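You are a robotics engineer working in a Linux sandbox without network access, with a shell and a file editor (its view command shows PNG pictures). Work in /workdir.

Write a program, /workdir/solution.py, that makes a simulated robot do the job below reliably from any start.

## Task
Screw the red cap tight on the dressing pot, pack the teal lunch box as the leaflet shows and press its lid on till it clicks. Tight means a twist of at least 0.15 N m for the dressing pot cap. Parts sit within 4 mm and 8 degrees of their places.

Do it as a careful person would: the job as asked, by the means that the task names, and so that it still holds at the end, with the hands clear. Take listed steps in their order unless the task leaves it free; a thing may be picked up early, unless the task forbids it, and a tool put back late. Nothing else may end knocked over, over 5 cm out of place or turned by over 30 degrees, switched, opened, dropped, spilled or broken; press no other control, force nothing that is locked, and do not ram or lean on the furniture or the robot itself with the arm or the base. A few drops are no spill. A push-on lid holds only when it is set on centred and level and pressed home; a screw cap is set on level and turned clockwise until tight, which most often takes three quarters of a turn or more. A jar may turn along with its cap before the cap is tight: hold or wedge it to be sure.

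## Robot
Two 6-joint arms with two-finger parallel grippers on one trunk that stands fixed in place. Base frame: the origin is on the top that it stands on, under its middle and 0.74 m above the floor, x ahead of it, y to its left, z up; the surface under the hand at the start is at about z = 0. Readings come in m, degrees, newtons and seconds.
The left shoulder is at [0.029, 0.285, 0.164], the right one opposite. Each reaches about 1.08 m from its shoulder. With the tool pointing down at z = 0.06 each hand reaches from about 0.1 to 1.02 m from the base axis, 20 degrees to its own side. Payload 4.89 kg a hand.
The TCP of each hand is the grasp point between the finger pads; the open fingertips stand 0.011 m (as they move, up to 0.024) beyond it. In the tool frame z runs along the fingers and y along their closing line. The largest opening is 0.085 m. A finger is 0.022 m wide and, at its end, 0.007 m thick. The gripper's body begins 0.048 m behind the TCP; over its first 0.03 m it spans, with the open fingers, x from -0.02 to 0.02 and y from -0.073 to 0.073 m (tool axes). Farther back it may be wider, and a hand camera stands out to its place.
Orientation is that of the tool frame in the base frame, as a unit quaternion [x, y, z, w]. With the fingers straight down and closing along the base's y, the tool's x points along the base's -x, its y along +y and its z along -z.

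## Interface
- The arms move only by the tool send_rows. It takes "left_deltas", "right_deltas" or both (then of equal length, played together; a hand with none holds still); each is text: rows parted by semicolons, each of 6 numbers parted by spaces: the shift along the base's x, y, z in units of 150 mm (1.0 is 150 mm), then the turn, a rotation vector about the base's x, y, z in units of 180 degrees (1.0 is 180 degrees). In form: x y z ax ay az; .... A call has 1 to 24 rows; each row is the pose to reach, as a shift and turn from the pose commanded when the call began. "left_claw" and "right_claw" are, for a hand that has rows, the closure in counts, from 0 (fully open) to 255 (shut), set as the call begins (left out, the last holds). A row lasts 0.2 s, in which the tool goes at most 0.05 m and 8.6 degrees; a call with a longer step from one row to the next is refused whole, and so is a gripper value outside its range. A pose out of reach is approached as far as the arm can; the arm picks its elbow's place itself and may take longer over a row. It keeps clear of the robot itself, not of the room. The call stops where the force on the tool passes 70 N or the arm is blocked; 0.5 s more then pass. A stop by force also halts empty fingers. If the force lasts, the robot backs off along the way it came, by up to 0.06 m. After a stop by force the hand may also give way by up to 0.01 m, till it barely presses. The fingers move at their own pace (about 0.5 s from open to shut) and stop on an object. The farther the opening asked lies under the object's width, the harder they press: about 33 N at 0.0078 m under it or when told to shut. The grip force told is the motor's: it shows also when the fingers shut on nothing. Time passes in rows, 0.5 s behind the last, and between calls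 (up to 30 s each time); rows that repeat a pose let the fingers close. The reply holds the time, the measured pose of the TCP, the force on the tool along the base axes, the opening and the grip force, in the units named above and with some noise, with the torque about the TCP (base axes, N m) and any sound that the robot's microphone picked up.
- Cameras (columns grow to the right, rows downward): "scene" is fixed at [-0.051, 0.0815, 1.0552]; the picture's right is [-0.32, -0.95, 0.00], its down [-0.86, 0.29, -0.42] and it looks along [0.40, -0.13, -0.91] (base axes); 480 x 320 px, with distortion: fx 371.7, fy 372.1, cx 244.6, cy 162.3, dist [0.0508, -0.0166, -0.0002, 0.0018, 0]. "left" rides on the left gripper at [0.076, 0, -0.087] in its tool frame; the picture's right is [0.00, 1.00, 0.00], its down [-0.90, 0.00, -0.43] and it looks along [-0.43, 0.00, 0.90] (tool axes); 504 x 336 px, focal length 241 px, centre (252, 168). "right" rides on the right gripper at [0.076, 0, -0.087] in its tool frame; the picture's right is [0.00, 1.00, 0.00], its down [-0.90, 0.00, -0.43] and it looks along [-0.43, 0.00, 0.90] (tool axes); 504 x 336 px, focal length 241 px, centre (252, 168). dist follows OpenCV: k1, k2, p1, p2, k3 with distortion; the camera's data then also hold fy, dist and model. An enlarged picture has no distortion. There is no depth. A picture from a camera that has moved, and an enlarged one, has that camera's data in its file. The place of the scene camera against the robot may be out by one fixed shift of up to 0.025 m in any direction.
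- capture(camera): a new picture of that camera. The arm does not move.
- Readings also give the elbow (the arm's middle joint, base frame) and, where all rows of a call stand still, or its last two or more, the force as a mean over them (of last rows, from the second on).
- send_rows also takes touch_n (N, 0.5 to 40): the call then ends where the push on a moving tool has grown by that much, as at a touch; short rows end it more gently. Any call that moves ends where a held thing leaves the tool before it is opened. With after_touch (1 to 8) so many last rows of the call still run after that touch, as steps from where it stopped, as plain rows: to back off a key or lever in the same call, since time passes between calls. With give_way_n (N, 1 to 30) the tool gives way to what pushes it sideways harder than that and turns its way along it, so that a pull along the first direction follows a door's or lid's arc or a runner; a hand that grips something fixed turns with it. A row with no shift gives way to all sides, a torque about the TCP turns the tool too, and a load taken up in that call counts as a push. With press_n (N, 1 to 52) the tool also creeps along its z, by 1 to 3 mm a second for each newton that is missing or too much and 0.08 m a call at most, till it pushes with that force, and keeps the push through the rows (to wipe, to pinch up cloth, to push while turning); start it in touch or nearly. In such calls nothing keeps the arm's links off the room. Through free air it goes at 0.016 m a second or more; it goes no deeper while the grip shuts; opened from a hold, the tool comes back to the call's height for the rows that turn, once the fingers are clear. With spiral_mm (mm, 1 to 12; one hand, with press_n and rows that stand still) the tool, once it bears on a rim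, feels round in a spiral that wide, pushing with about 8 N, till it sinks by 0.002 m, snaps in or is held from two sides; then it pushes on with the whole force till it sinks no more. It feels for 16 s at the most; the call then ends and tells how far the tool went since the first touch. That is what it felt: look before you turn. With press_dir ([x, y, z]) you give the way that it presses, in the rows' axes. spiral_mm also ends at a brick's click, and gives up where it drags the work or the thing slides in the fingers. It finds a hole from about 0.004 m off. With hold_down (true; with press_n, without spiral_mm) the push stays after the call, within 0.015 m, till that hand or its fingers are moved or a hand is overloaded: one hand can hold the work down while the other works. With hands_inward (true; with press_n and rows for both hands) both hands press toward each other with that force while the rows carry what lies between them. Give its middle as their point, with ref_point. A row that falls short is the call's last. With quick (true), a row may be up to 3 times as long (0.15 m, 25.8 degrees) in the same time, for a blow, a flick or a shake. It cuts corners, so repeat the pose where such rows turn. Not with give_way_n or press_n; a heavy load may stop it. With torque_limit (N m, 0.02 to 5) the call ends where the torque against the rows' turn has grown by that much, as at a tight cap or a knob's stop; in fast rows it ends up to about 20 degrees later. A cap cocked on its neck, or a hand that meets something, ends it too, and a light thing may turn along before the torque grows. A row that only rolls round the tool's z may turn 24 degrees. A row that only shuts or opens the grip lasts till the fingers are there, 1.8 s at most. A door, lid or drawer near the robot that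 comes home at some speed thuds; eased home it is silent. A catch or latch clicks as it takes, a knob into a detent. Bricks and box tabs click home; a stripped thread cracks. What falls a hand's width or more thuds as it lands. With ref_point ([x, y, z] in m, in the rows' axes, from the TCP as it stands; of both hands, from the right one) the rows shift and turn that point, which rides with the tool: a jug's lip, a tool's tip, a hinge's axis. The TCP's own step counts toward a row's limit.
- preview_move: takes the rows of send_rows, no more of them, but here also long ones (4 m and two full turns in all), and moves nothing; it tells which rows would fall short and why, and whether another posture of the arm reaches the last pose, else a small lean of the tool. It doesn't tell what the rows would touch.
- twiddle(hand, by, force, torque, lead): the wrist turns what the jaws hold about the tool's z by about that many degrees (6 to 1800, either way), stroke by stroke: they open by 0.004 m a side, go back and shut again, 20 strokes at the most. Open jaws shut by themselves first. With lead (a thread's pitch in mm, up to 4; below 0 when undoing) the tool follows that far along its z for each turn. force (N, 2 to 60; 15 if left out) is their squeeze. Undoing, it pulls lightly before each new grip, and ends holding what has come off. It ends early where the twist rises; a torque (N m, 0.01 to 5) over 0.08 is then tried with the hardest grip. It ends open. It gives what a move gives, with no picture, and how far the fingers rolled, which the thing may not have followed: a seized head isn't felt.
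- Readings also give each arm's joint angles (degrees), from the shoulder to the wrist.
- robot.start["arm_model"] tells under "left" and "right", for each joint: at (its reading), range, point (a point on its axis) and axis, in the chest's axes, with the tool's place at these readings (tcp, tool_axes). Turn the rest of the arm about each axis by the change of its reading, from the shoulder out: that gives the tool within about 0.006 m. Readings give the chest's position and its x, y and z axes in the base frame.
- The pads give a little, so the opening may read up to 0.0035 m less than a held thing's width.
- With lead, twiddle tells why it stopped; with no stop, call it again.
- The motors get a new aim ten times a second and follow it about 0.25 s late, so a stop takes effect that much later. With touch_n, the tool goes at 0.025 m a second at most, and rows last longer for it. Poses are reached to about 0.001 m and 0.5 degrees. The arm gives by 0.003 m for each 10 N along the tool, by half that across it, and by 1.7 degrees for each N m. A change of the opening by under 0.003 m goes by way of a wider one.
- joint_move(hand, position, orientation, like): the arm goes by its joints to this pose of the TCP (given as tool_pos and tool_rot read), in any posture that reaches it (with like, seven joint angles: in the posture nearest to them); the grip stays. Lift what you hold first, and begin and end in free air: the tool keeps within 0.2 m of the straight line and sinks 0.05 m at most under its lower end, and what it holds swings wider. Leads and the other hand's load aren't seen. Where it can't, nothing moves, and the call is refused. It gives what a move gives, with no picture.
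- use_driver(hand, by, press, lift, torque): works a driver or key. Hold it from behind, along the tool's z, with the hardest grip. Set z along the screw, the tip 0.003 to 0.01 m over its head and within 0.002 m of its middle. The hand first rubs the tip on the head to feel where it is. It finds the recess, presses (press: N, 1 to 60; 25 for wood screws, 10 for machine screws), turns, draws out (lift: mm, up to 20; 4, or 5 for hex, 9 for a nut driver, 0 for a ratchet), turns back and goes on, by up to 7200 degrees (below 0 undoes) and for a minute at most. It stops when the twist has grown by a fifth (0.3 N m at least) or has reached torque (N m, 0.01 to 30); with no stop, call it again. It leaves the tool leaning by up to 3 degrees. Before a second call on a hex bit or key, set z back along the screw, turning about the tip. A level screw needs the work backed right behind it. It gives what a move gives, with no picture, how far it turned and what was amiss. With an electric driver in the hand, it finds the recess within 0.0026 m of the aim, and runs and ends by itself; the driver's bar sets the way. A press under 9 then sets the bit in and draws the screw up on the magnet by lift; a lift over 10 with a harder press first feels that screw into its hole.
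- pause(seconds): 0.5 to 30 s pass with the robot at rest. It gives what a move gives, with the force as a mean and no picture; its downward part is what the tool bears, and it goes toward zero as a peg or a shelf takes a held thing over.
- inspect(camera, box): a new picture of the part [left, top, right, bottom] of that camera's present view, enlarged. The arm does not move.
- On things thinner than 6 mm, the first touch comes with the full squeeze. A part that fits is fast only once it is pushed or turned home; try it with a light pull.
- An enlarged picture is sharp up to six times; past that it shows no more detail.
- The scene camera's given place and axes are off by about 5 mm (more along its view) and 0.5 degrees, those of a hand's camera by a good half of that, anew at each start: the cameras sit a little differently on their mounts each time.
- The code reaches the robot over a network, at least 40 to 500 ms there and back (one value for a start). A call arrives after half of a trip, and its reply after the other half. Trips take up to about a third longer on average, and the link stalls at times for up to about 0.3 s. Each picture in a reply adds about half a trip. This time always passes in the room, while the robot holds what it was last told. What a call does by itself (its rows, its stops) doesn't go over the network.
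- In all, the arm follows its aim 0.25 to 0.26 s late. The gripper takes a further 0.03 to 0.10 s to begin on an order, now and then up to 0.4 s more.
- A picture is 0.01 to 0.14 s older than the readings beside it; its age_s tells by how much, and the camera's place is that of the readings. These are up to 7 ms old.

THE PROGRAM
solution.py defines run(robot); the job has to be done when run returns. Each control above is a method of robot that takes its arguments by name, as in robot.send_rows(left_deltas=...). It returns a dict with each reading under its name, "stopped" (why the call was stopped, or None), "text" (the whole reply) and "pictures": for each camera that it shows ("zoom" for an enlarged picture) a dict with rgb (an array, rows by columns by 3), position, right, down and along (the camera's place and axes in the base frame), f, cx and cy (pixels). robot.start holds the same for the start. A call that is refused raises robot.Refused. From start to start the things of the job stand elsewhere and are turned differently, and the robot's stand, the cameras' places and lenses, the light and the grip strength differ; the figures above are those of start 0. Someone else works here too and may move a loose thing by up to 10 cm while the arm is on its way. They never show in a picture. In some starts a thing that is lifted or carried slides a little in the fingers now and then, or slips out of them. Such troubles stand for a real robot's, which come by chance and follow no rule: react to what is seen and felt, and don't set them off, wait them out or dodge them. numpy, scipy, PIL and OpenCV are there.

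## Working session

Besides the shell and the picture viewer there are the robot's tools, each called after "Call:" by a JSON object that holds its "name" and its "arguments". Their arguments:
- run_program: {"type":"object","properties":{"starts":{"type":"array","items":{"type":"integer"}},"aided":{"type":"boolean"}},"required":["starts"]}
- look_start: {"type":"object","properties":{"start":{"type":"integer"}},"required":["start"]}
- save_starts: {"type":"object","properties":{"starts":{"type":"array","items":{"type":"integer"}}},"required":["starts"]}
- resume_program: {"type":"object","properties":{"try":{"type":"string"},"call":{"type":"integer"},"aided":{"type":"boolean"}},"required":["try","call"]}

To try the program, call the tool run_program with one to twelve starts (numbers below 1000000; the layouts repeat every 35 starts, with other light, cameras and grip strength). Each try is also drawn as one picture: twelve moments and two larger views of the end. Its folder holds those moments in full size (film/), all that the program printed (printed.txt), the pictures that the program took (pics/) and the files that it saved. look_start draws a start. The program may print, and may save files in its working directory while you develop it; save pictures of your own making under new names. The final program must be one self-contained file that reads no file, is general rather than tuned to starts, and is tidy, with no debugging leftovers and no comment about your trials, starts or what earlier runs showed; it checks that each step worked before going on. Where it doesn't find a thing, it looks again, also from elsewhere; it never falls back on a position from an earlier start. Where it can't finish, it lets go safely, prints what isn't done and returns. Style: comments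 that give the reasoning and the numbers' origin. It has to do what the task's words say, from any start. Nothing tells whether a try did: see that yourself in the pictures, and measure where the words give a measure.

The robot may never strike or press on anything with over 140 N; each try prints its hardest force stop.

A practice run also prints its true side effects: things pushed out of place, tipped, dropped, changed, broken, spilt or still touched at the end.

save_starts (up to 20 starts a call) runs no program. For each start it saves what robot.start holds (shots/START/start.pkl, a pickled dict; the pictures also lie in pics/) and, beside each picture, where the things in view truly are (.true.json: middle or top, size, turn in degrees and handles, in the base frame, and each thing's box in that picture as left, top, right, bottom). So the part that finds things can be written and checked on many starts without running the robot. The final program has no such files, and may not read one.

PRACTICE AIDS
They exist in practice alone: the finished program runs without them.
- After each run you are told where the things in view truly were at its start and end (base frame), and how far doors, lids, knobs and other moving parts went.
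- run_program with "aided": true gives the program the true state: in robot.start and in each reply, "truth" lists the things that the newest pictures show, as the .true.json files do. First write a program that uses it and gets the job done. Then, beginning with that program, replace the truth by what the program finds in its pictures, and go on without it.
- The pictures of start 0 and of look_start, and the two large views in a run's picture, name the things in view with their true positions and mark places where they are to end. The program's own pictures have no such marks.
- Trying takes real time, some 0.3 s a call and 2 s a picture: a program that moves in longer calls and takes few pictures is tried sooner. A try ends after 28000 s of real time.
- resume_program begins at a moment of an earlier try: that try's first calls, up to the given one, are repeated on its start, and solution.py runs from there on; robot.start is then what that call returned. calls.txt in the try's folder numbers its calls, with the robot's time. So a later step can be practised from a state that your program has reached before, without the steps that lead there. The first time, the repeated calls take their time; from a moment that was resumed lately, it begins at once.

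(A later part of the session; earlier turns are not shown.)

```bash
cd /workdir; cat src/90_job.py
```

```text
# ---------------------------------------------------------------------------------------------
# Packing the box

FINGER_PLAY = 0.005     # how far the fingers open to let go in the box


def lowest_clear(table, tool, opening):
    """The cells have no room for the fingers.  This is the tool's pose raised till they clear the
    walls and what is packed; the part slides the rest of the way."""
    tools = np.array([shift(Z * rise) @ tool for rise in np.arange(0, 0.04, 0.001)])
    loose = table.poses.keys() - table.packed - {BOX}
    clear = table.thing_gap(place_balls(tools, gripper_balls(opening + FINGER_PLAY)), loose, 0) > 0.0012
    return tools[np.argmax(clear) if clear.any() else -1]


def goal_in_box(hand, part, grasp):
    """The best pose at which the hand can let a part into its place: (cost, pose), or None."""
    table = hand.cell.table
    place = table.poses[BOX] @ shift(PLACES[part])
    tools = [place @ turn(Z * yaw) @ grasp for yaw in range(0, 360, 360 // (part.turns or 4))]
    goals = np.array([lowest_clear(table, tool, part.pinches[0].width) for tool in tools]) @ inverse(grasp)
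    return choose_goal(hand, grasp, goals, 600 * goals[:, 2, 3] + hand.cell.whim(len(goals)))


def leans_for(part):
    """The lid is pressed on along the tool; the other parts may be held aslant, to reach further."""
    return (0,) if part is LID else (0, -15, 15, -30, 30)


def fetch_for_box(cell, part):
    """Take a part by a grasp with which it can go to its place.  Returns the hand, and the
    part's place in the box's frame."""
    plan = fetch(cell, part, lambda plan: goal_in_box(plan.hand, part, plan.grasp), leans_for(part))
    return plan.hand, shift(PLACES[part]) @ turn(Z * yaw_of(inverse(cell.table.poses[BOX]) @ plan.goal))


def can_be_filled(cell, box):
    """Whether all that is still to be packed could be brought to the box, if it stood at a pose."""
    table, before = cell.table, cell.table.poses[BOX]
    table.note(BOX, box)
    possible = all(any(goal_in_box(hand, part, pinch_pose(part.pinches[0], 0, lean) @ turn(Z * back))
                       for lean in leans_for(part) for back in ((0, 180) if part.turns == 1 else (0,))
                       for hand in cell.hands.values())
                   for part in PLACES.keys() - table.packed)
    table.note(BOX, before)
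    return possible


def draw_box(cell, move):
    """Slide the box over the table by one of its walls.  Returns whether a hand could get at one."""
    table, opening = cell.table, 0.014
    walls = [turn(Z * yaw) @ shift(Y * (BOX.size[0 if yaw % 180 else 1] - WALL) / 2) for yaw in range(0, 360, 90)]
    grasps = [side @ pinch_pose(Pinch(WALL, BOX.size[2] - 0.012), slide) @ turn(Z * back)
              for slide in (0, -0.035, 0.035) for side in walls for back in (0, 180)]
    for hand, grasp in itertools.product(cell.hands.values(), grasps):
        tools = np.array([table.poses[BOX] @ grasp, move @ table.poses[BOX] @ grasp])
        tools = np.concatenate([tools, above(tools, opening)])
        if hand.air(tools, opening)[0].min() > 0.002 and hand.air(tools[:1], opening, floor=0)[1] > 0.002:
            hand.set_opening(opening)
            hand.go(tools[2], then=tools)
            hand.settle(tools[2])
            if hand.feel(tools[0]):
                raise Trouble('the fingers met something on their way to the box')
            hand.grasp(WALL)
            hand.feel(tools[1], 12)
            hand.set_opening(opening)
            hand.withdraw()
            return True
    return False


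def bring_box_within_reach(cell):
    """Right before the mast there is no room for a hand.  Draw the box out, no further than needed."""
    table, box = cell.table, cell.table.poses[BOX]
    if can_be_filled(cell, box):
        return
    for distance, bearing in itertools.product((0.03, 0.045, 0.07), (0, 40, -40, 80, -80)):
        move = shift(apply(turn(Z * bearing), X * distance))
        free = table.thing_gap(place_balls((move @ box)[None], BOX.balls), (BOX, *table.packed), -1) > 0.004
        if free and can_be_filled(cell, shift(-X * 0.005) @ move @ box) and draw_box(cell, move):
            cell.locate(BOX)
            return


def sight_box(hand):
    """The box's pose from right above it, or None if it does not seem to be where it was."""
    box = hand.cell.table.poses[BOX]
    view = hand.picture(BOX.around(box))
    # Its height is left a little free: that takes up what is left of the camera's error.
    spread = spreads(0.003, 0.003, 0.0015, 0.002, 0.002, 2)
    fit = confirm(BOX, [view], box, spread)
    # From so near its ends hardly show, so try whether it fits better when pushed lengthwise.
    for slide in np.arange(-0.102, 0.11, 0.012):
        pushed = confirm(BOX, [view], box @ shift(X * slide), spread)
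        if pushed.share > fit.share and pushed.hits > fit.hits + 2 and gap(pushed.pose, fit.pose)[0] > 0.006:
            return None
    return shift(Z * (box - fit.pose)[2, 3]) @ fit.pose if fit.share > 0.5 else None


def put_in(cell, part):
    """Fetch a part and let it into its cell."""
    table, just_found = cell.table, False
    hand, place = fetch_for_box(cell, part)
    for _ in range(5):
        hand.go(hand.raised(table.poses[BOX] @ place @ inverse(hand.load_pose)))
        measure_load(hand)
        if (box := sight_box(hand)) is not None:
            table.note(BOX, box)
        elif not just_found:
            before = table.poses[BOX]
            just_found = gap(cell.locate(BOX), before)[0] < 0.003
            continue
        if not part.turns:
            hand.load_pose = squared(hand.load_pose)
        seated = table.poses[BOX] @ place @ inverse(hand.load_pose)
        tool = lowest_clear(table, seated, hand.opening)
        # The touch is felt for from 6 mm above where the part, or the fingers, could meet the rim.
        hand.settle(shift(Z * max(CLUTTER - PLACES[part][2], (tool - seated)[2, 3] - 0.002) + Z * 0.006) @ seated)
        if not hand.feel(tool) and part in FLAT_PARTS:      # these hang free till they drop
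            hand.settle(tool)
        if hand.pose[2, 3] < tool[2, 3] + 0.004:
            release(hand, FINGER_PLAY)
            table.poses[part] = table.poses[BOX] @ place
            return
        hand.withdraw()
        just_found = False
    raise Trouble(f'the {part.name} does not go into its cell')


def lies_low(cell, part):
    """Feel whether a part lies on its seat; caught on a kerb or a stop, its middle is 4 mm higher."""
    hand, height = touch_top(cell, part, [apply(cell.table.place_of(part), Z * part.size[2])])
    hand.withdraw()
    return -0.003 < height < 0.002


def coax(cell, part):
    """Draw a part that is caught in its cell to its place, under a light press of the fingertips:
    by its middle or, if it lies askew, by the end that is further off.  A small circle at the
    end takes up the error of measuring."""
    pose, place = cell.table.poses[part], cell.table.place_of(part)
    handles = [Z * part.size[2] + X * part.size[0] * share for share in (0, -0.3, 0.3)]
    offsets = (apply(place, handles) - apply(pose, handles)) * [1, 1, 0]
    k = np.argmax(np.linalg.norm(offsets, axis=1) + [0.002, 0, 0])
    hand, _ = touch_top(cell, part, [apply(pose, handles[k]), apply(place, handles[k])])
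    there = shift(offsets[k]) @ turned_about(shift(hand.pose[:3, 3]), hand.pose, yaw_of(inverse(pose) @ place))
    circle = [shift(apply(turn(Z * angle), X * 0.002)) @ there for angle in range(0, 361, 45)]
    hand.send([blend(hand.pose, there, share) for share in np.linspace(0, 1, 13)] + circle + [there], press_n=4)
    hand.ease(4)
    hand.withdraw()


def misfit(table, part, pose):
    """How far a part is from its place in the box: (distance, angle)."""
    place = table.place_of(part, pose)
    offset = apply(pose, part.middle) - apply(place, part.middle)
    if part is not FORK:        # only the fork can sink below its place; of the others, that is misread
        offset[2] = max(offset[2], 0)
    return np.linalg.norm(offset), gap(pose, place)[1]


def sits_right(table, part, pose):
    """Within 4 mm and 8 degrees is asked; the rest is left for the error of measuring."""
    distance, angle = misfit(table, part, pose)
    return distance < 0.0034 and angle < 6


def seen_in_place(cell, fit):
    """Whether a look into the box, or failing that a closer one, shows a part in its place."""
    return (fit.share > 0.5 and sits_right(cell.table, fit.part, fit.pose)
            or sits_right(cell.table, fit.part, cell.locate(fit.part)))


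def is_packed(cell, part):
    """The ice brick shows badly in the box's shade, but lies low only between its kerbs."""
    fit, = cell.look_into_box([part])
    return (part is ICE or seen_in_place(cell, fit)) and (part not in FLAT_PARTS or lies_low(cell, part))


def pack(cell, part):
    """Get a part into its place, from the table or from where it is caught in the box."""
    table = cell.table
    table.packed.discard(part)
    if cell.setbacks:
        cell.locate(BOX)
    bring_box_within_reach(cell)
    pose = cell.locate(part)
    distance, angle = misfit(table, part, pose)
    if not table.over_box(pose) or angle > 45 or tilt_of(pose) > 20 or distance > 0.008 and find_grasps(cell, part):
        put_in(cell, part)
    elif cell.setbacks > 1 or not sits_right(table, part, pose):
        coax(cell, part)
    if not is_packed(cell, part):
        raise Trouble(f'the {part.name} does not sit in its place')
    table.packed.add(part)


def check_packing(cell):
    """A last look at what lies on top, before the lid hides it."""
    if cell.setbacks:
        cell.locate(BOX)
    for fit in cell.look_into_box(CONTENTS[1:]):
        if not seen_in_place(cell, fit):
            pack(cell, fit.part)


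def seat_lid(hand, seated):
    """Lower the lid over the box's rim.  Centred, it first bears 2 mm above its seat; on the rim
    10 mm, and 5 mm if only one side has gone down."""
    for _ in range(6):
        hand.settle(shift(Z * 0.013) @ seated)
        if not hand.feel(shift(-Z * 0.01) @ seated):
            raise Trouble('the box is not under the lid')
        # A touch on the rim tells the height better than the camera did.
        centred = max(seated[2, 3] + 0.0032, min(hand.pose[2, 3] - 0.0065, seated[2, 3] + 0.005))
        if hand.pose[2, 3] > centred:
            hand.send([hand.pose] * 4, press_n=10, spiral_mm=4)
        if hand.pose[2, 3] < centred:
            return
        seated = shift((hand.pose - seated)[:3, 3] * [1, 1, 0]) @ seated
    raise Trouble('the lid does not go over the rim')


def press_lid_on(cell):
    """Set the lid on by its handle, and press till the click is heard."""
    table = cell.table
    if cell.setbacks:       # if it lies on the box, it comes off again: it may have disturbed the parts
        cell.locate(LID)
        arrange(cell, LID, lambda: not table.over_box(table.poses[LID], 0.06)
                or apply(table.poses[LID], LID.corners)[:, 2].max() < CLUTTER)
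        check_packing(cell)
        bring_box_within_reach(cell)
    cell.locate(LID)
    hand, place = fetch_for_box(cell, LID)
    hand.go(hand.raised(table.poses[BOX] @ place @ inverse(hand.load_pose)))
    measure_load(hand)
    cell.sounds.clear()
    seat_lid(hand, table.poses[BOX] @ place @ inverse(hand.load_pose))
    # It snaps at about 20 N.  The push goes well past that, so that it is home all round.
    for force in (15, 25, 35, 45):
        hand.send([hand.pose] * 6, press_n=force)
        clicked = any('snap' in sound or 'click' in sound for sound in cell.sounds)
        if clicked and force >= 35:
            break
    hand.ease(force)
    if not clicked:
        raise Trouble('the lid does not click')
    table.packed.add(LID)
    release(hand, LETTING_GO)


def close_box(cell):
    """Put the lid on, and see that it sits square."""
    if LID not in cell.table.packed:
        press_lid_on(cell)
    fit, = cell.look_into_box([LID])
    if fit.share < 0.5 or not sits_right(cell.table, LID, fit.pose):
        raise Trouble('the lid has clicked, but is not seen to sit square on the box')


# ---------------------------------------------------------------------------------------------
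# The job

def recover(cell):
    """Get the hands empty and up out of the clutter."""
    for hand in cell.hands.values():
        if not hand.load:
            if hand.read('grip_force') > 3:
                hand.set_opening(hand.opening + 0.012)
            hand.withdraw()
    for hand in cell.hands.values():
        if hand.load:
            set_aside(cell, hand)


def lower_loads(cell):
    """The last resort, if no free place can be reached: lower what is held till it touches, and let go."""
    for hand in cell.hands.values():
        if hand.load:
            with suppress(Trouble):
                hand.feel(shift(-Z * hand.pose[2, 3]) @ hand.pose)
                release(hand, LETTING_GO)


def persist(cell, step, *arguments):
    """Try a step till it works, each time from a new look.  Returns whether it did."""
    for cell.setbacks in range(12):
        try:
            recover(cell)
            step(cell, *arguments)
            return True
        except Trouble as trouble:
            print(f'Setback: {trouble}.')
        except (ArithmeticError, LookupError, ValueError, cv2.error, cell.robot.Refused) as error:
            print(f'Setback: a measurement could not be used ({error!r}).')
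    return False


def run(robot):
    cell = Cell(robot)
    steps = [('find the parts', Cell.explore), ('screw the cap tight', cap_pot)]
    steps += [(f'pack the {part.name}', pack, part) for part in CONTENTS]
    steps += [('check the packing', check_packing), ('press the lid on', close_box)]
    while steps and persist(cell, *steps[0][1:]):
        steps.pop(0)
    if not persist(cell, recover):
        lower_loads(cell)
    print('Not done: ' + ', '.join(step[0] for step in steps) + '.' if steps else 'The lunch box is packed and shut.')
```

View /workdir/runs/035_start29/film.png

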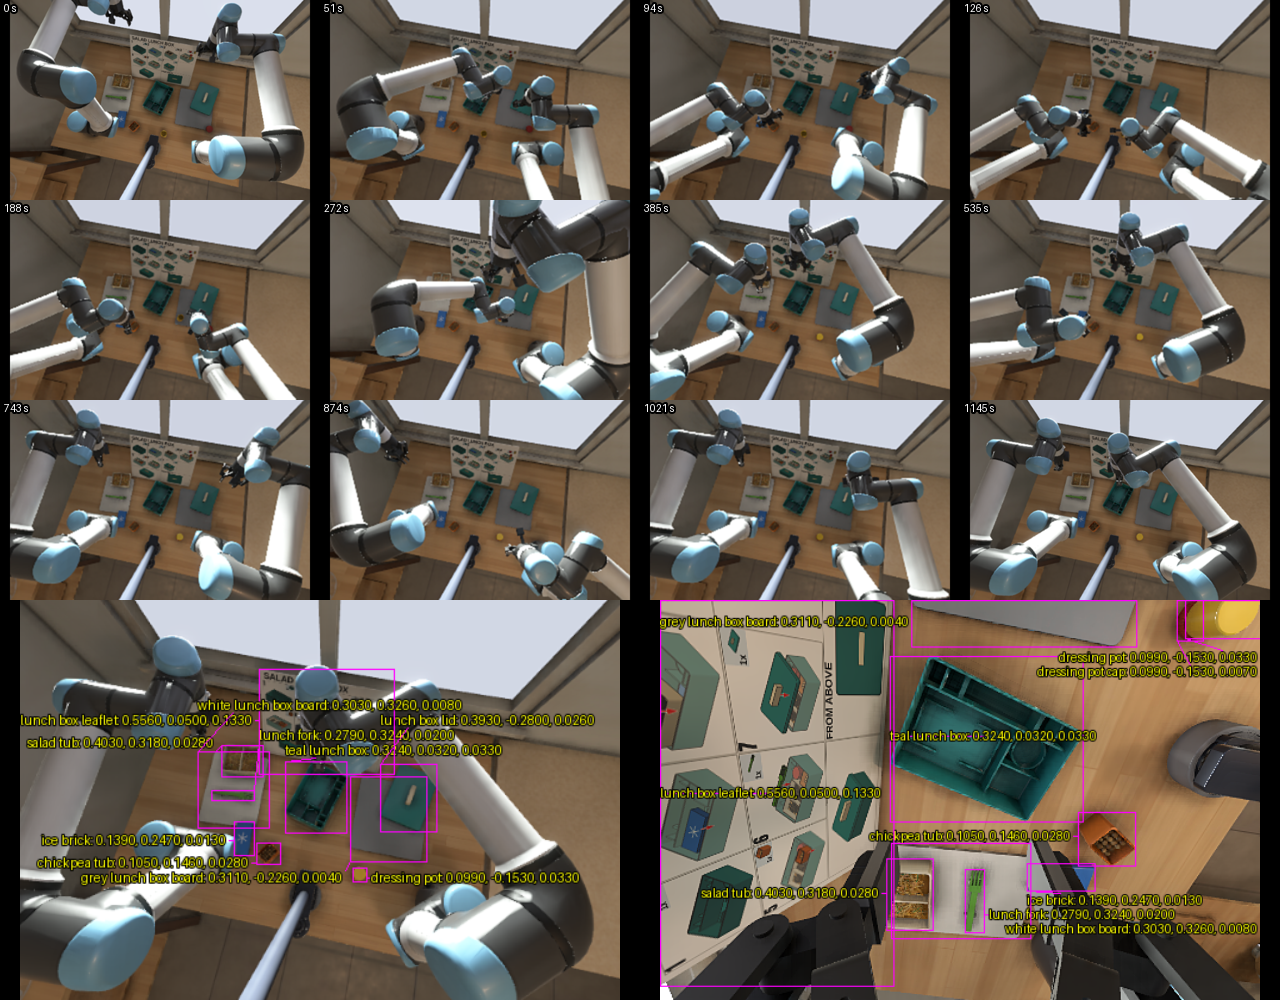

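```bash
cd /workdir; wc -l runs/035_start29/calls.txt; cut -c1-170 runs/035_start29/calls.txt | sed -n 95,215p
```

```text
662 runs/035_start29/calls.txt
95 159.5 s send_rows
96 161.3 s send_rows
97 161.4 s inspect
98 162.4 s send_rows
99 163.2 s send_rows
100 164.0 s send_rows
101 164.8 s send_rows
102 169.4 s send_rows
103 170.4 s send_rows
104 171.7 s send_rows
105 173.0 s send_rows
106 173.2 s capture
107 173.4 s inspect
108 176.5 s send_rows
109 176.6 s capture
110 176.9 s inspect
111 184.1 s send_rows
112 188.0 s send_rows
113 191.8 s send_rows
114 191.9 s inspect
115 192.9 s send_rows
116 193.7 s send_rows
117 194.5 s send_rows
118 195.3 s send_rows
119 196.2 s send_rows
120 197.0 s send_rows
121 197.8 s send_rows
122 202.4 s send_rows
123 204.0 s send_rows
124 205.6 s send_rows
125 210.3 s send_rows
126 214.9 s send_rows
127 219.5 s send_rows
128 219.7 s inspect
129 220.8 s send_rows
130 221.6 s send_rows
131 226.3 s send_rows
132 227.3 s send_rows
133 229.1 s send_rows
134 232.5 s send_rows
135 235.5 s send_rows
136 237.0 s send_rows
137 237.1 s capture
138 237.3 s inspect
139 240.6 s send_rows
140 240.7 s capture
141 240.9 s inspect
142 242.9 s send_rows
143 244.9 s send_rows
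144 245.1 s inspect
145 246.0 s send_rows
146 250.8 s send_rows
147 252.3 s send_rows
148 254.2 s send_rows
149 257.0 s send_rows
150 260.2 s send_rows
151 263.2 s send_rows
152 263.4 s inspect
153 263.6 s inspect
154 264.5 s send_rows
155 266.1 s send_rows
156 271.5 s send_rows
157 272.3 s send_rows
158 273.8 s send_rows
159 278.4 s send_rows
160 280.0 s send_rows
161 285.4 s send_rows
162 286.2 s send_rows
163 287.2 s send_rows
164 292.0 s send_rows
165 293.5 s send_rows
166 298.9 s send_rows
167 299.8 s send_rows
168 301.2 s send_rows
169 305.8 s send_rows
170 307.4 s send_rows
171 312.8 s send_rows
172 313.6 s send_rows
173 315.1 s send_rows
174 316.3 s send_rows
175 317.8 s send_rows
176 320.2 s send_rows
177 321.2 s send_rows
178 323.8 s send_rows
179 326.9 s send_rows
180 327.1 s capture
181 330.8 s send_rows
182 330.9 s capture
183 334.1 s send_rows
184 334.2 s capture
185 336.8 s send_rows
186 337.1 s capture
187 339.7 s send_rows
188 339.8 s capture
189 343.4 s send_rows
190 346.6 s send_rows
191 346.8 s capture
192 350.0 s send_rows
193 350.1 s capture
194 352.8 s send_rows
195 352.9 s capture
196 356.1 s send_rows
197 356.2 s capture
198 360.9 s send_rows
199 361.1 s capture
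200 364.1 s send_rows
201 364.2 s capture
202 367.1 s send_rows
203 367.2 s capture
204 369.8 s send_rows
205 369.9 s capture
206 372.6 s send_rows
207 372.7 s capture
208 375.4 s send_rows
209 375.5 s capture
210 378.6 s send_rows
211 381.4 s send_rows
212 381.5 s capture
213 384.9 s send_rows
214 388.0 s send_rows
215 388.1 s capture
```

```bash
cd /workdir; cat src/50_hand.py; cat dbg.py; cat mk.sh
```

```text
# ---------------------------------------------------------------------------------------------
# Moving a hand

ROW_STEP, ROW_TURN = 0.04, 7.5      # a row may go 0.05 m and 8.6 degrees; this leaves a reserve
# The robot refuses poses nearer to its own links than about this (found with preview_move).
SELF_MARGIN, MAST_MARGIN = 0.034, 0.014
ARM_MARGIN = 0.04                   # air to the other arm
WAY_MARGIN = 0.02                   # air to the things on the table while travelling


def subdivide(poses, step, angle):
    """Poses along straight legs through the given ones, at most a step and an angle apart."""
    result = []
    for start, end in zip(poses, poses[1:]):
        distance, rotation = gap(start, end)
        count = max(1, int(np.ceil(max(distance / step, rotation / angle))))
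        result += [blend(start, end, (k + 1) / count) for k in range(count)]
    return np.array(result)


class Hand:
    """One arm with its gripper and camera."""

    def __init__(self, cell, side):
        self.cell, self.side = cell, side
        self.foot = ARM_FOOT * MIRROR[side]
        self.mount = np.eye(4)      # how the camera sits differently from its stated place
        self.gains = None           # the camera's colour balance
        self.load = None            # the part in the fingers ...
        self.load_pose = None       # ... its pose in the tool frame ...
        self.grip = None            # ... and the opening that it was taken with

    def read(self, name):
        return np.array(self.cell.reading[f'{self.side}_{name}'], float)

    @property
    def pose(self):
        pose = shift(self.read('tool_pos'))
        pose[:3, :3] = Rotation.from_quat(self.read('tool_rot')).as_matrix()
        return pose

    @property
    def opening(self):
        return float(self.read('opening'))

    @property
    def other(self):
        return self.cell.hands['left' if self.side == 'right' else 'right']

    # -- room to move

    def tool_balls(self):
        balls = gripper_balls(self.opening)
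        if self.load is not None:
            carried = place_balls(self.load_pose[None], self.load.balls)[0]
            balls = np.vstack([balls, carried])
        return balls

    def balls(self, poses, bare=False):
        _, _, upper, lower = solve_arm(self.side, poses)
        tool = gripper_balls(self.opening) if bare else self.tool_balls()
        return np.concatenate([upper, lower, place_balls(poses, tool)], 1)

    def air(self, poses, opening=None, skip=(), floor=CLUTTER):
        """For each pose: the air left over against the robot and the room, and the air to the
        table and its things.  The other arm's moving links are not counted: it can give way.
        With an opening given, the hand counts as empty."""
        _, in_reach, upper, lower = solve_arm(self.side, poses)
        tool = place_balls(poses, self.tool_balls() if opening is None else gripper_balls(opening))
        outer = np.concatenate([lower, tool], 1)
        whole = np.concatenate([upper, outer], 1)
        own = np.minimum(ball_gap(outer, np.vstack([arm_foot_balls(side) for side in MIRROR])),
                         ball_gap(outer[:, 12:], upper[:, :13]))
        near = np.minimum(ball_gap(whole, MAST), ball_gap(tool, lower[:, :8]) - 0.01)
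        body = np.min([own - SELF_MARGIN, near - MAST_MARGIN, self.cell.table.furniture_gap(whole)], 0)
        outer[..., 3] += 0.007 * (outer[..., 3] > 0.04)     # flanges stand out from the gripper's body and the wrist
        return np.where(in_reach, body, -1.0), self.cell.table.thing_gap(outer, skip, floor)

    def describe(self, pose):
        """A pose as (bearing from the arm's foot, distance from it, height, yaw, lean x, lean y).
        Blending these swings the hand round its foot and keeps what it holds as level as it is."""
        offset = pose[:3, 3] - self.foot
        upright = pose @ turn(Y * 180)
        yaw = np.degrees(np.arctan2(upright[1, 0] - upright[0, 1], upright[0, 0] + upright[1, 1]))
        lean = turn_between(np.eye(4), turn(-Z * yaw) @ upright)
        return np.array([np.degrees(np.arctan2(offset[1], offset[0])), np.hypot(*offset[:2]),
                         offset[2], yaw, lean[0], lean[1]])

    def compose(self, values):
        """The poses for an array of descriptions."""
        bearing, distance, height, yaw, lean_x, lean_y = np.transpose(values)
        poses = np.tile(np.eye(4), (len(values), 1, 1))
        poses[:, :3, :3] = (Rotation.from_rotvec(np.outer(yaw, Z), degrees=True)
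                            * Rotation.from_rotvec(np.outer(lean_x, X) + np.outer(lean_y, Y), degrees=True)).as_matrix()
        poses[:, :3, 3] = self.foot + np.column_stack([distance * np.cos(np.radians(bearing)),
                                                       distance * np.sin(np.radians(bearing)), height])
        return poses @ turn(Y * 180)

    def way_through(self, stops):
        """Poses a row apart that lead through some described stops."""
        values = []
        for a, b in zip(stops, stops[1:]):
            coarse = self.compose(np.linspace(a, b, 9))
            steps = np.array([gap(p, q) for p, q in zip(coarse, coarse[1:])]) / [ROW_STEP, ROW_TURN]
            values += list(np.linspace(a, b, 1 + int(np.ceil(8 * steps.max() - 1e-3)))[1:])
        return self.compose(values or stops[-1:])

    def routes(self, goal, other_stays=False):
        """Clear ways to the goal, the plainest first.  The other arm counts only if it stays."""
        ends = np.array([self.pose, goal])
        first, last = self.describe(ends[0]), self.describe(ends[1])
        # Of the two ways round, the tool has to turn the one that keeps the last joint in range.
        joints = solve_arm(self.side, ends)[0]
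        expected = MIRROR[self.side][1] * ((joints[1, 0] - joints[0, 0]) - (joints[1, 5] - joints[0, 5]))
        last[3] += 360 * np.round((first[3] + expected - last[3]) / 360)
        other = self.other.balls(self.other.pose[None])

        def least_air(poses):
            arm = ball_gap(self.balls(poses), other).min() if other_stays else np.inf
            return np.append(np.min(self.air(poses), 1), arm)

        # A way may be as tight as its own ends are.
        needed = np.minimum(least_air(ends), [0, WAY_MARGIN, ARM_MARGIN]) - 0.002

        def changed(values, distance=None, height=None):
            values = values.copy()
            values[1] = values[1] if distance is None else distance
            values[2] = values[2] if height is None else max(values[2], height)
            return values

        def plain_stops():
            for height, distance in itertools.product((None, 0.16, 0.22, 0.30, 0.40), (None, 0.42, 0.32, 0.52)):
                middle = []
                if distance is not None:
                    swung = changed(last, distance, height)
                    swung[3:] = first[3:] + [last[0] - first[0], 0, 0]
                    middle = [changed(first, distance, height), (swung + changed(last, distance, height)) / 2,
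                              changed(last, distance, height)]
                yield [first, changed(first, None, height), *middle, changed(last, None, height), last]

        def escapes(end):
            """Random roomy stops that can be reached straight from an end of the way."""
            for _ in range(60):
                stop = changed(end, *self.cell.dice.uniform([0.28, 0.1], [0.55, 0.5]))
                stop[[0, 3]] += self.cell.dice.normal(0, [15, 35])
                stop[4:] *= self.cell.dice.uniform(0, 1) ** 2
                if (least_air(self.way_through([end, stop])) >= needed).all():
                    yield stop

        roundabout = ([first, a, b, last] for a, b in zip(escapes(first), escapes(last)))
        for stops in itertools.chain(plain_stops(), roundabout):
            way = self.way_through(stops)
            if (least_air(way) >= needed).all():
                yield way

    def clear_of(self, balls):
        return ball_gap(self.balls(self.pose[None]), balls.reshape(-1, 4))[0] > ARM_MARGIN

    def give_way(self, wanted):
        """Leave the room that the given balls fill.  Returns whether that could be done."""
        wanted = wanted.reshape(-1, 4)
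        if self.clear_of(wanted):
            return True
        inward = MIRROR[self.side][1]
        parks = self.compose([[bearing * inward, distance, height, (bearing - 20) * inward, 0, 0]
                              for bearing in range(-60, 121, 20) for distance in (0.28, 0.4)
                              for height in (0.25, 0.4, 0.6)])
        body, things = self.air(parks)
        air = np.array([ball_gap(balls[None], wanted)[0] for balls in self.balls(parks)])
        good = (body > 0) & (things > WAY_MARGIN) & (air > ARM_MARGIN)
        good &= [self.other.clear_of(balls) for balls in self.balls(parks)]
        cost = np.array([gap(self.pose, park)[0] for park in parks]) - 4 * np.minimum(air, 0.12)
        for park in parks[good][np.argsort(cost[good])[:5]]:
            for way in self.routes(park, other_stays=True):
                self.follow(way)
                return True
        return False

    # -- motion

    def send(self, rows, closure=None, **options):
        """One call of send_rows through the given poses.  The rows count from the commanded pose,
        which differs from the read one by a nearly steady 1 to 3 mm; counting them from the read
        pose cancels that."""
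        start = self.pose
        text = ';'.join(' '.join(f'{v:.5f}' for v in np.append((row[:3, 3] - start[:3, 3]) / 0.15,
                                                             turn_between(start, row) / 180))
                        for row in rows)
        if closure is not None:
            options[f'{self.side}_claw'] = int(closure)
        try:
            self.cell.reading = self.cell.robot.send_rows(**{f'{self.side}_deltas': text}, **options)
        except self.cell.robot.Refused as refusal:
            raise Trouble(f'a move was refused: {refusal}') from None
        self.cell.sounds += re.findall(r'heard: (.*)', self.cell.reading['text'])
        for hand in (self, self.other):
            if hand.load and hand.opening < hand.grip / 2:
                part = hand.let_go()
                self.cell.table.let_fall(part)
                raise Trouble(f'the {part.name} slipped out of the fingers')
        return self.cell.reading['stopped']

    def take(self, part, pose):
        """Note that the fingers hold the part that lay at a pose; they have centred it."""
        self.load, self.load_pose = part, inverse(self.pose) @ pose
        self.load_pose[1, 3] -= apply(self.load_pose, part.middle)[1]
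        self.cell.table.poses.pop(part, None)

    def let_go(self):
        """Note that the load is no longer held.  Returns it."""
        part, self.load = self.load, None
        self.cell.table.poses[part] = self.pose @ self.load_pose
        return part

    def follow(self, way, step=ROW_STEP, angle=ROW_TURN):
        """Move through free air along the given poses, and check that the hand got there."""
        rows = subdivide([self.pose] + list(way), step * 1.1, angle * 1.1)
        for piece in np.array_split(rows, int(np.ceil(len(rows) / 21))):   # under half a turn a call
            start = self.pose
            stopped = self.send(piece)
            if stopped or gap(self.pose, piece[-1])[0] > 0.01:
                # Three rows back the way it came, so that the arm is off whatever it met.
                reached = np.argmin([np.dot(gap(self.pose, row), [1 / step, 1 / angle]) for row in piece])
                self.send(subdivide([self.pose] + [start, *piece[:reached]][:-4:-1], step, angle))
                raise NoWay(f'the {self.side} hand did not get through: {stopped or "it fell short"}')

    def go(self, goal, then=(), other_stays=False):
        """Travel to a pose.  The other arm first clears the way, and the poses that follow it."""
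        for second_try in (False, True):
            if second_try:      # the arms may stand in each other's way: this one steps back by 0.1 m
                self.give_way(self.other.balls(self.other.pose[None]) + [0, 0, 0, 0.1])
            for way in itertools.islice(self.routes(goal, other_stays), 3):
                wanted = self.balls(np.array(list(way[::-2]) + list(then)))
                if self.other.clear_of(wanted) if other_stays else self.other.give_way(wanted):
                    return self.follow(way)
        raise NoWay(f'there is no clear way for the {self.side} hand')

    def settle(self, goal):
        """Get exactly to a pose nearby.  Each move ends about half a millimetre off at random, so
        damped corrections are made till one lands well."""
        for share in (1, 1, 0.7, 0.7, 0.7, 0.7, 0.7):
            if (np.abs(goal - self.pose)[:3, 3] < [0.0004, 0.0004, 0.0008]).all() and gap(self.pose, goal)[1] < 0.6:
                break
            self.follow([blend(self.pose, goal, share)])

    def feel(self, goal, force=4):
        """Move straight to a pose, gently.  Returns whether a touch ended the move."""
        step = max(0.004, gap(self.pose, goal)[0] / 23)     # a call has 24 rows at the most
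        return self.send(subdivide([self.pose, goal], step, 2), touch_n=force) is not None

    def ease(self, force):
        """End a push.  It has left the arm's aim 0.3 mm deeper for each newton than the tool is."""
        self.send([self.pose @ shift(-Z * 0.0003 * force)])

    def raised(self, pose):
        """The pose, lifted if need be so that the hand and its load are clear above the clutter."""
        balls = place_balls(pose[None], self.tool_balls())[0]
        return shift(Z * max(0, CLUTTER + WAY_MARGIN + 0.002 - (balls[:, 2] - balls[:, 3]).min())) @ pose

    def withdraw(self):
        """Get up out of the clutter; empty fingers first go back along their own line."""
        if gap(self.pose, self.raised(self.pose))[0] > 0.003:
            back = self.pose if self.load else self.pose @ shift(-Z * 0.035)
            if not self.other.load:
                self.other.give_way(self.balls(self.raised(back)[None]))
            self.follow([back, self.raised(back)], step=0.02)

    def set_opening(self, opening):
        self.send([self.pose], closure=np.clip(round(255 * (1 - opening / FULL_OPENING)), 0, 255))

    def grasp(self, width):
        """Shut the fingers and check that they hold something of the given width."""
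        self.set_opening(0)
        self.grip = self.opening        # the pads give, so it may read up to 3.5 mm less
        if not max(width - 0.005, width / 2) < self.grip < width + 0.004:
            raise Trouble(f'the fingers shut to {self.grip * 1000:.0f} mm instead of {width * 1000:.0f} mm')

    # -- pictures

    def picture(self, points=None):
        """A new picture of this hand's camera, enlarged round the given points if there are any."""
        if points is not None:
            pixels = View(self).project(points)
            low, high = pixels.min(0), pixels.max(0)
            # The enlargement keeps the 3:2 shape, and shows nothing more beyond six times.
            half = max(1.1 * (high - low)[0] / 2 + 6, 1.5 * (1.1 * (high - low)[1] / 2 + 6), 42)
            if half < 230:
                half = np.array([half, half / 1.5])
                middle = np.clip((low + high) / 2, half, PICTURE_SIZE - half)
                box = [int(round(v)) for v in np.append(middle - half, middle + half)]
                return View(self, self.cell.robot.inspect(camera=self.side, box=box)['pictures']['zoom'])
        return View(self, self.cell.robot.capture(camera=self.side)['pictures'][self.side])

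    def viewpoints(self, point, distance, skip=()):
        """Clear poses from which the camera sees the point above the fingers, with the direction
        from the point to the camera for each."""
        poses = []
        for yaw, lean in itertools.product(range(0, 360, 20), (13, 0, -15, -30)):
            pose = pointing_down([0, 0, 0], yaw, lean)
            pose[:3, 3] = point - apply(pose, CAMERA[:3, 3] + distance * SIGHT)
            poses.append(pose)
        poses = np.array(poses)
        body, things = self.air(poses)
        cameras = (poses @ CAMERA)[:, :3, 3]
        sight = chain(point + (cameras - point) * 0.1, point + (cameras - point) * 0.7, 0.02, 8)
        fixed = np.vstack([MAST, arm_foot_balls('left'), arm_foot_balls('right')])
        free = np.minimum(ball_gap(sight, solve_arm(self.side, poses)[2]), ball_gap(sight, fixed))
        good = (body > 0.005) & (things > WAY_MARGIN) & (free > 0)
        hidden = self.cell.table.thing_gap(sight, skip, -1) < 0
        if (good & ~hidden).sum() >= 6:
            good &= ~hidden
        return poses[good], unit(cameras - point)[good]

    def effort(self, pose):
        """About how many rows the way to a pose takes."""
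        joints = solve_arm(self.side, np.array([self.pose, pose]))[0]
        return max(gap(self.pose, pose)[0] / ROW_STEP, np.abs(joints[1] - joints[0]).max() / ROW_TURN)

    def look_from(self, pose, point):
        """Go to a viewpoint, with the other arm out of the line of sight too."""
        self.go(pose)
        self.other.give_way(chain(point, (pose @ CAMERA)[:3, 3], 0.03, 8))




# ---- development harness (never part of the final file)
import time as _time, pickle as _pickle, traceback as _tb
np.set_printoptions(linewidth=200,suppress=True)
_N={BOX:'teal lunch box',ICE:'ice brick',SALAD:'salad tub',CHICKPEAS:'chickpea tub',POT:'dressing pot',FORK:'lunch fork',CAP:'dressing pot cap',LID:'lunch box lid',CAPPED_POT:'dressing pot'}
_T={}; _S={'calls':0,'pics':0,'cell':None}; _LOG=open('log.txt','w')
def log(*a):
    c=_S['cell']; print(f"[{_S['calls']:3d} p{_S['pics']:3d} t{c.reading['time']:.0f}]",*a,file=_LOG); _LOG.flush()
_print=print
def print(*a,**k):
    if 'file' not in k: log('PRINT',*a)
    _print(*a,**k)
class _Spy:
    def __init__(s,r): s.r=r; s.Refused=r.Refused; s.start=r.start
    def __getattr__(s,k):
        def f(**kw):
            r=getattr(s.r,k)(**kw); _S['calls']+=1; _S['pics']+=len(r.get('pictures') or {})
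            for t in r.get('truth',[]): _T[t['name']]=t
            x=[l for l in r['text'].split('\n') if l.startswith('heard')]
            o={k:v for k,v in kw.items() if not k.endswith('deltas')}
            if k=='send_rows' and (x or r.get('stopped') and 'touch_n' not in o or {'press_n','torque_limit'}&set(o)):
                d='left' if 'left_deltas' in kw else 'right'
                log('    ',d[0],o,(np.array(r[d+'_tool_pos'])*1000).round(1),'j6',r[d+'_joint angles'][-1],'F',r[d+'_ft_force'],'T',r[d+'_wrist_torque'],r[d+'_opening'],(r.get('stopped') or '').replace('the force on the tool changed by as much as was asked; the commanded pose now lies','TOUCH')[11:90],x)
            return r
        return f
def _err(part,pose):
    t=_T.get(_N.get(part))
    if not t: return f'{(apply(pose,part.middle)*1000).round(0)} tilt {tilt_of(pose):.1f} yaw {yaw_of(pose):.0f}'
    mid=apply(pose,POT.middle if part is CAPPED_POT else part.middle); per=360/part.turns if part.turns else 1e-9
    return f"at {(mid*1000).round(0)} err {((mid-t['centre'])*1000).round(1)} tilt {tilt_of(pose):.1f}/{t['tilt']} dyaw {(yaw_of(pose)-t['yaw']+per/2)%per-per/2:.1f}"
def _wrap(owner,name,after=None,before=None):
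    g=globals(); f=getattr(owner,name) if owner else g[name]
    def w(*a,**k):
        if before: log(name,before(*a,**k))
        r=f(*a,**k)
        if after: log(name,after(r,*a,**k))
        return r
    setattr(owner,name,w) if owner else g.__setitem__(name,w)
_FI=Fit.__init__
def _fi(s,part,views,*a,**k):
    _FI(s,part,views,*a,**k); _S['fit']=s; _S.setdefault('fits',[]).append(s)
Fit.__init__=_fi
def _f(f): return 'none' if f is None else f"{f.part.name} {_err(f.part,f.pose)} sh {f.shares.round(2)} n {f.tried} doubt {f.doubt[:3].max()*1000:.1f}"
_wrap(Cell,'calibrate',lambda r,c,h:f"{h.side} {_err(BOX,c.table.poses[BOX])} {[round(float(f.share),2) for f in _S['fits'][-2:]]} mount {(h.mount[:3,3]*1000).round(1)} {turn_between(np.eye(4),h.mount).round(2)}")
_wrap(Cell,'examine',lambda r,c,p,x:_f(r))
_wrap(Cell,'overview',before=lambda c:'')
_wrap(Cell,'look_into_box',lambda r,c,p:' | '.join(_f(f)+f' misfit {np.round(np.array(misfit(c.table,f.part,f.pose))*[1000,1],1)}' for f in r))
_wrap(None,'pick',lambda r,c,p:f"grip {p.hand.grip} {p.hand.read('grip_force')}",lambda c,p:f"{p.part.name} {p.hand.side} cost {p.cost:.1f} lean {180-tilt_of(p.grasp):.0f} open {p.opening:.3f} tool yaw {yaw_of(p.pose@p.grasp@turn(Y*180)):.0f} goal {None if p.goal is None else p.goal[:3,3].round(3)}")
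_ml=measure_load
def measure_load(h,views=()):
    b=h.load_pose.copy(); _S['fits']=[]
    try: _ml(h,views)
    finally: log('in hand',h.load.name,_err(h.load,h.pose@h.load_pose),'moved',((apply(h.load_pose,h.load.middle)-apply(b,h.load.middle))*1000).round(1),turn_between(b,h.load_pose).round(1),'sh',[round(float(f.share),2) for f in _S['fits']],_S['fits'][0].tried)
_wrap(None,'sight_box',lambda r,h:'None' if r is None else _err(BOX,r))
_wrap(None,'coax',before=lambda c,p:f'{p.name} {_err(p,c.table.poses[p])} {(inverse(c.table.place_of(p))@c.table.poses[p])[:3,3].round(4)}')
_wrap(None,'touch_top',lambda r,c,p,*q:f"{r[0].side} lean {180-tilt_of(r[0].pose):.0f} high {1000*r[1]:.1f}")
_wrap(None,'draw_clear',before=lambda c,p:p.name)
_wrap(None,'read_twist',lambda r,h:round(r,2))
_wrap(None,'release',before=lambda h,p:f'{h.load.name} {((inverse(h.cell.table.poses[BOX])@h.pose@h.load_pose)[:3,3]-PLACES.get(h.load,0)).round(4)*1000 if p<0.01 or h.load is LID else 0}')
_wrap(Hand,'feel',lambda r,h,g,f=4:f"{r} off {((h.pose[:3,3]-g[:3,3])*1000).round(1)} {turn_between(g,h.pose).round(1)}"+(f" last fit {_f(_S['fit'])}" if _S['fit'].part not in(h.load,BOX) and f==5 else ''))
_wrap(None,'plan_move',before=lambda c,p,n:p.name)
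_wrap(None,'set_aside',before=lambda c,h:h.load.name)
_wrap(None,'bring_hands_together',lambda r,c,h:f'{h.pose[:3,3].round(3)} yaw {yaw_of(h.pose):.0f} lean {r}')
_wrap(None,'find_strokes',lambda r,c:{h.side:(int(s[0]),s[1]) for h,s in r.items()})
_fo=Hand.follow
def _follow(self,way,*a,**k):
    try: _fo(self,way,*a,**k)
    except NoWay as e:
        log('FELL',self.side,self.pose[:3,3].round(3),way[-1][:3,3].round(3),self.read('joint angles'),np.round(self.air(self.pose[None]),3).ravel(),ball_gap(self.balls(self.pose[None]),self.other.balls(self.other.pose[None])).round(3),[l for l in self.cell.reading['text'].split('\n') if not l.startswith(('left_','right_','chest'))]); raise
Hand.follow=_follow
_CI=Cell.__init__
def _ci(s,r): _CI(s,r); _S['cell']=s
Cell.__init__=_ci
_run=run
def run(robot):
    t0=_time.time(); c0=_time.process_time()
    try: _run(_Spy(robot))
    except Exception:
        log(_tb.format_exc()); raise
    finally: _print(f"real {_time.time()-t0:.0f} cpu {_time.process_time()-c0:.0f} calls {_S['calls']} pics {_S['pics']}")
_VI=View.__init__; _VS=[]
def _vi(s,hand,picture=None):
    _VI(s,hand,picture)
    if picture is not None:
        import inspect as _i
        st=[f for f in _i.stack(0)[1:7] if f.function not in('w','picture','<listcomp>','_vi')]; L=st[0].frame.f_locals
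        part=L.get('part') or (L.get('parts') or [None])[0]
        s.id=len(_VS); part=part or (L.get('fit') and L['fit'].part)
        _VS.append(dict(id=s.id,call=_S['calls'],tag=st[0].function,part=part.name if part else None,side=hand.side,png=cv2.imencode('.png',picture['rgb'])[1],gains=hand.gains,stated=s.stated,focal=s.focal,centre=s.centre,links=s.links.astype(np.float32),things={p.name:t.copy() for p,t in s.things.items()},truth={k:dict(v) for k,v in _T.items()},pose=hand.pose,opening=hand.opening,load=hand.load and hand.load.name))
View.__init__=_vi
_run2=run
def run(robot):
    try: _run2(robot)
    finally: _pickle.dump(dict(views=_VS,mounts={s:h.mount for s,h in _S['cell'].hands.items()}),open('views.pkl','wb'))
cat src/*.py > final.py; cat final.py dbg.py "$@" > solution.py; python -c "
import ast;ast.parse(open('solution.py').read())"; python -m pyflakes final.py 2>/dev/null; wc -l final.py
```

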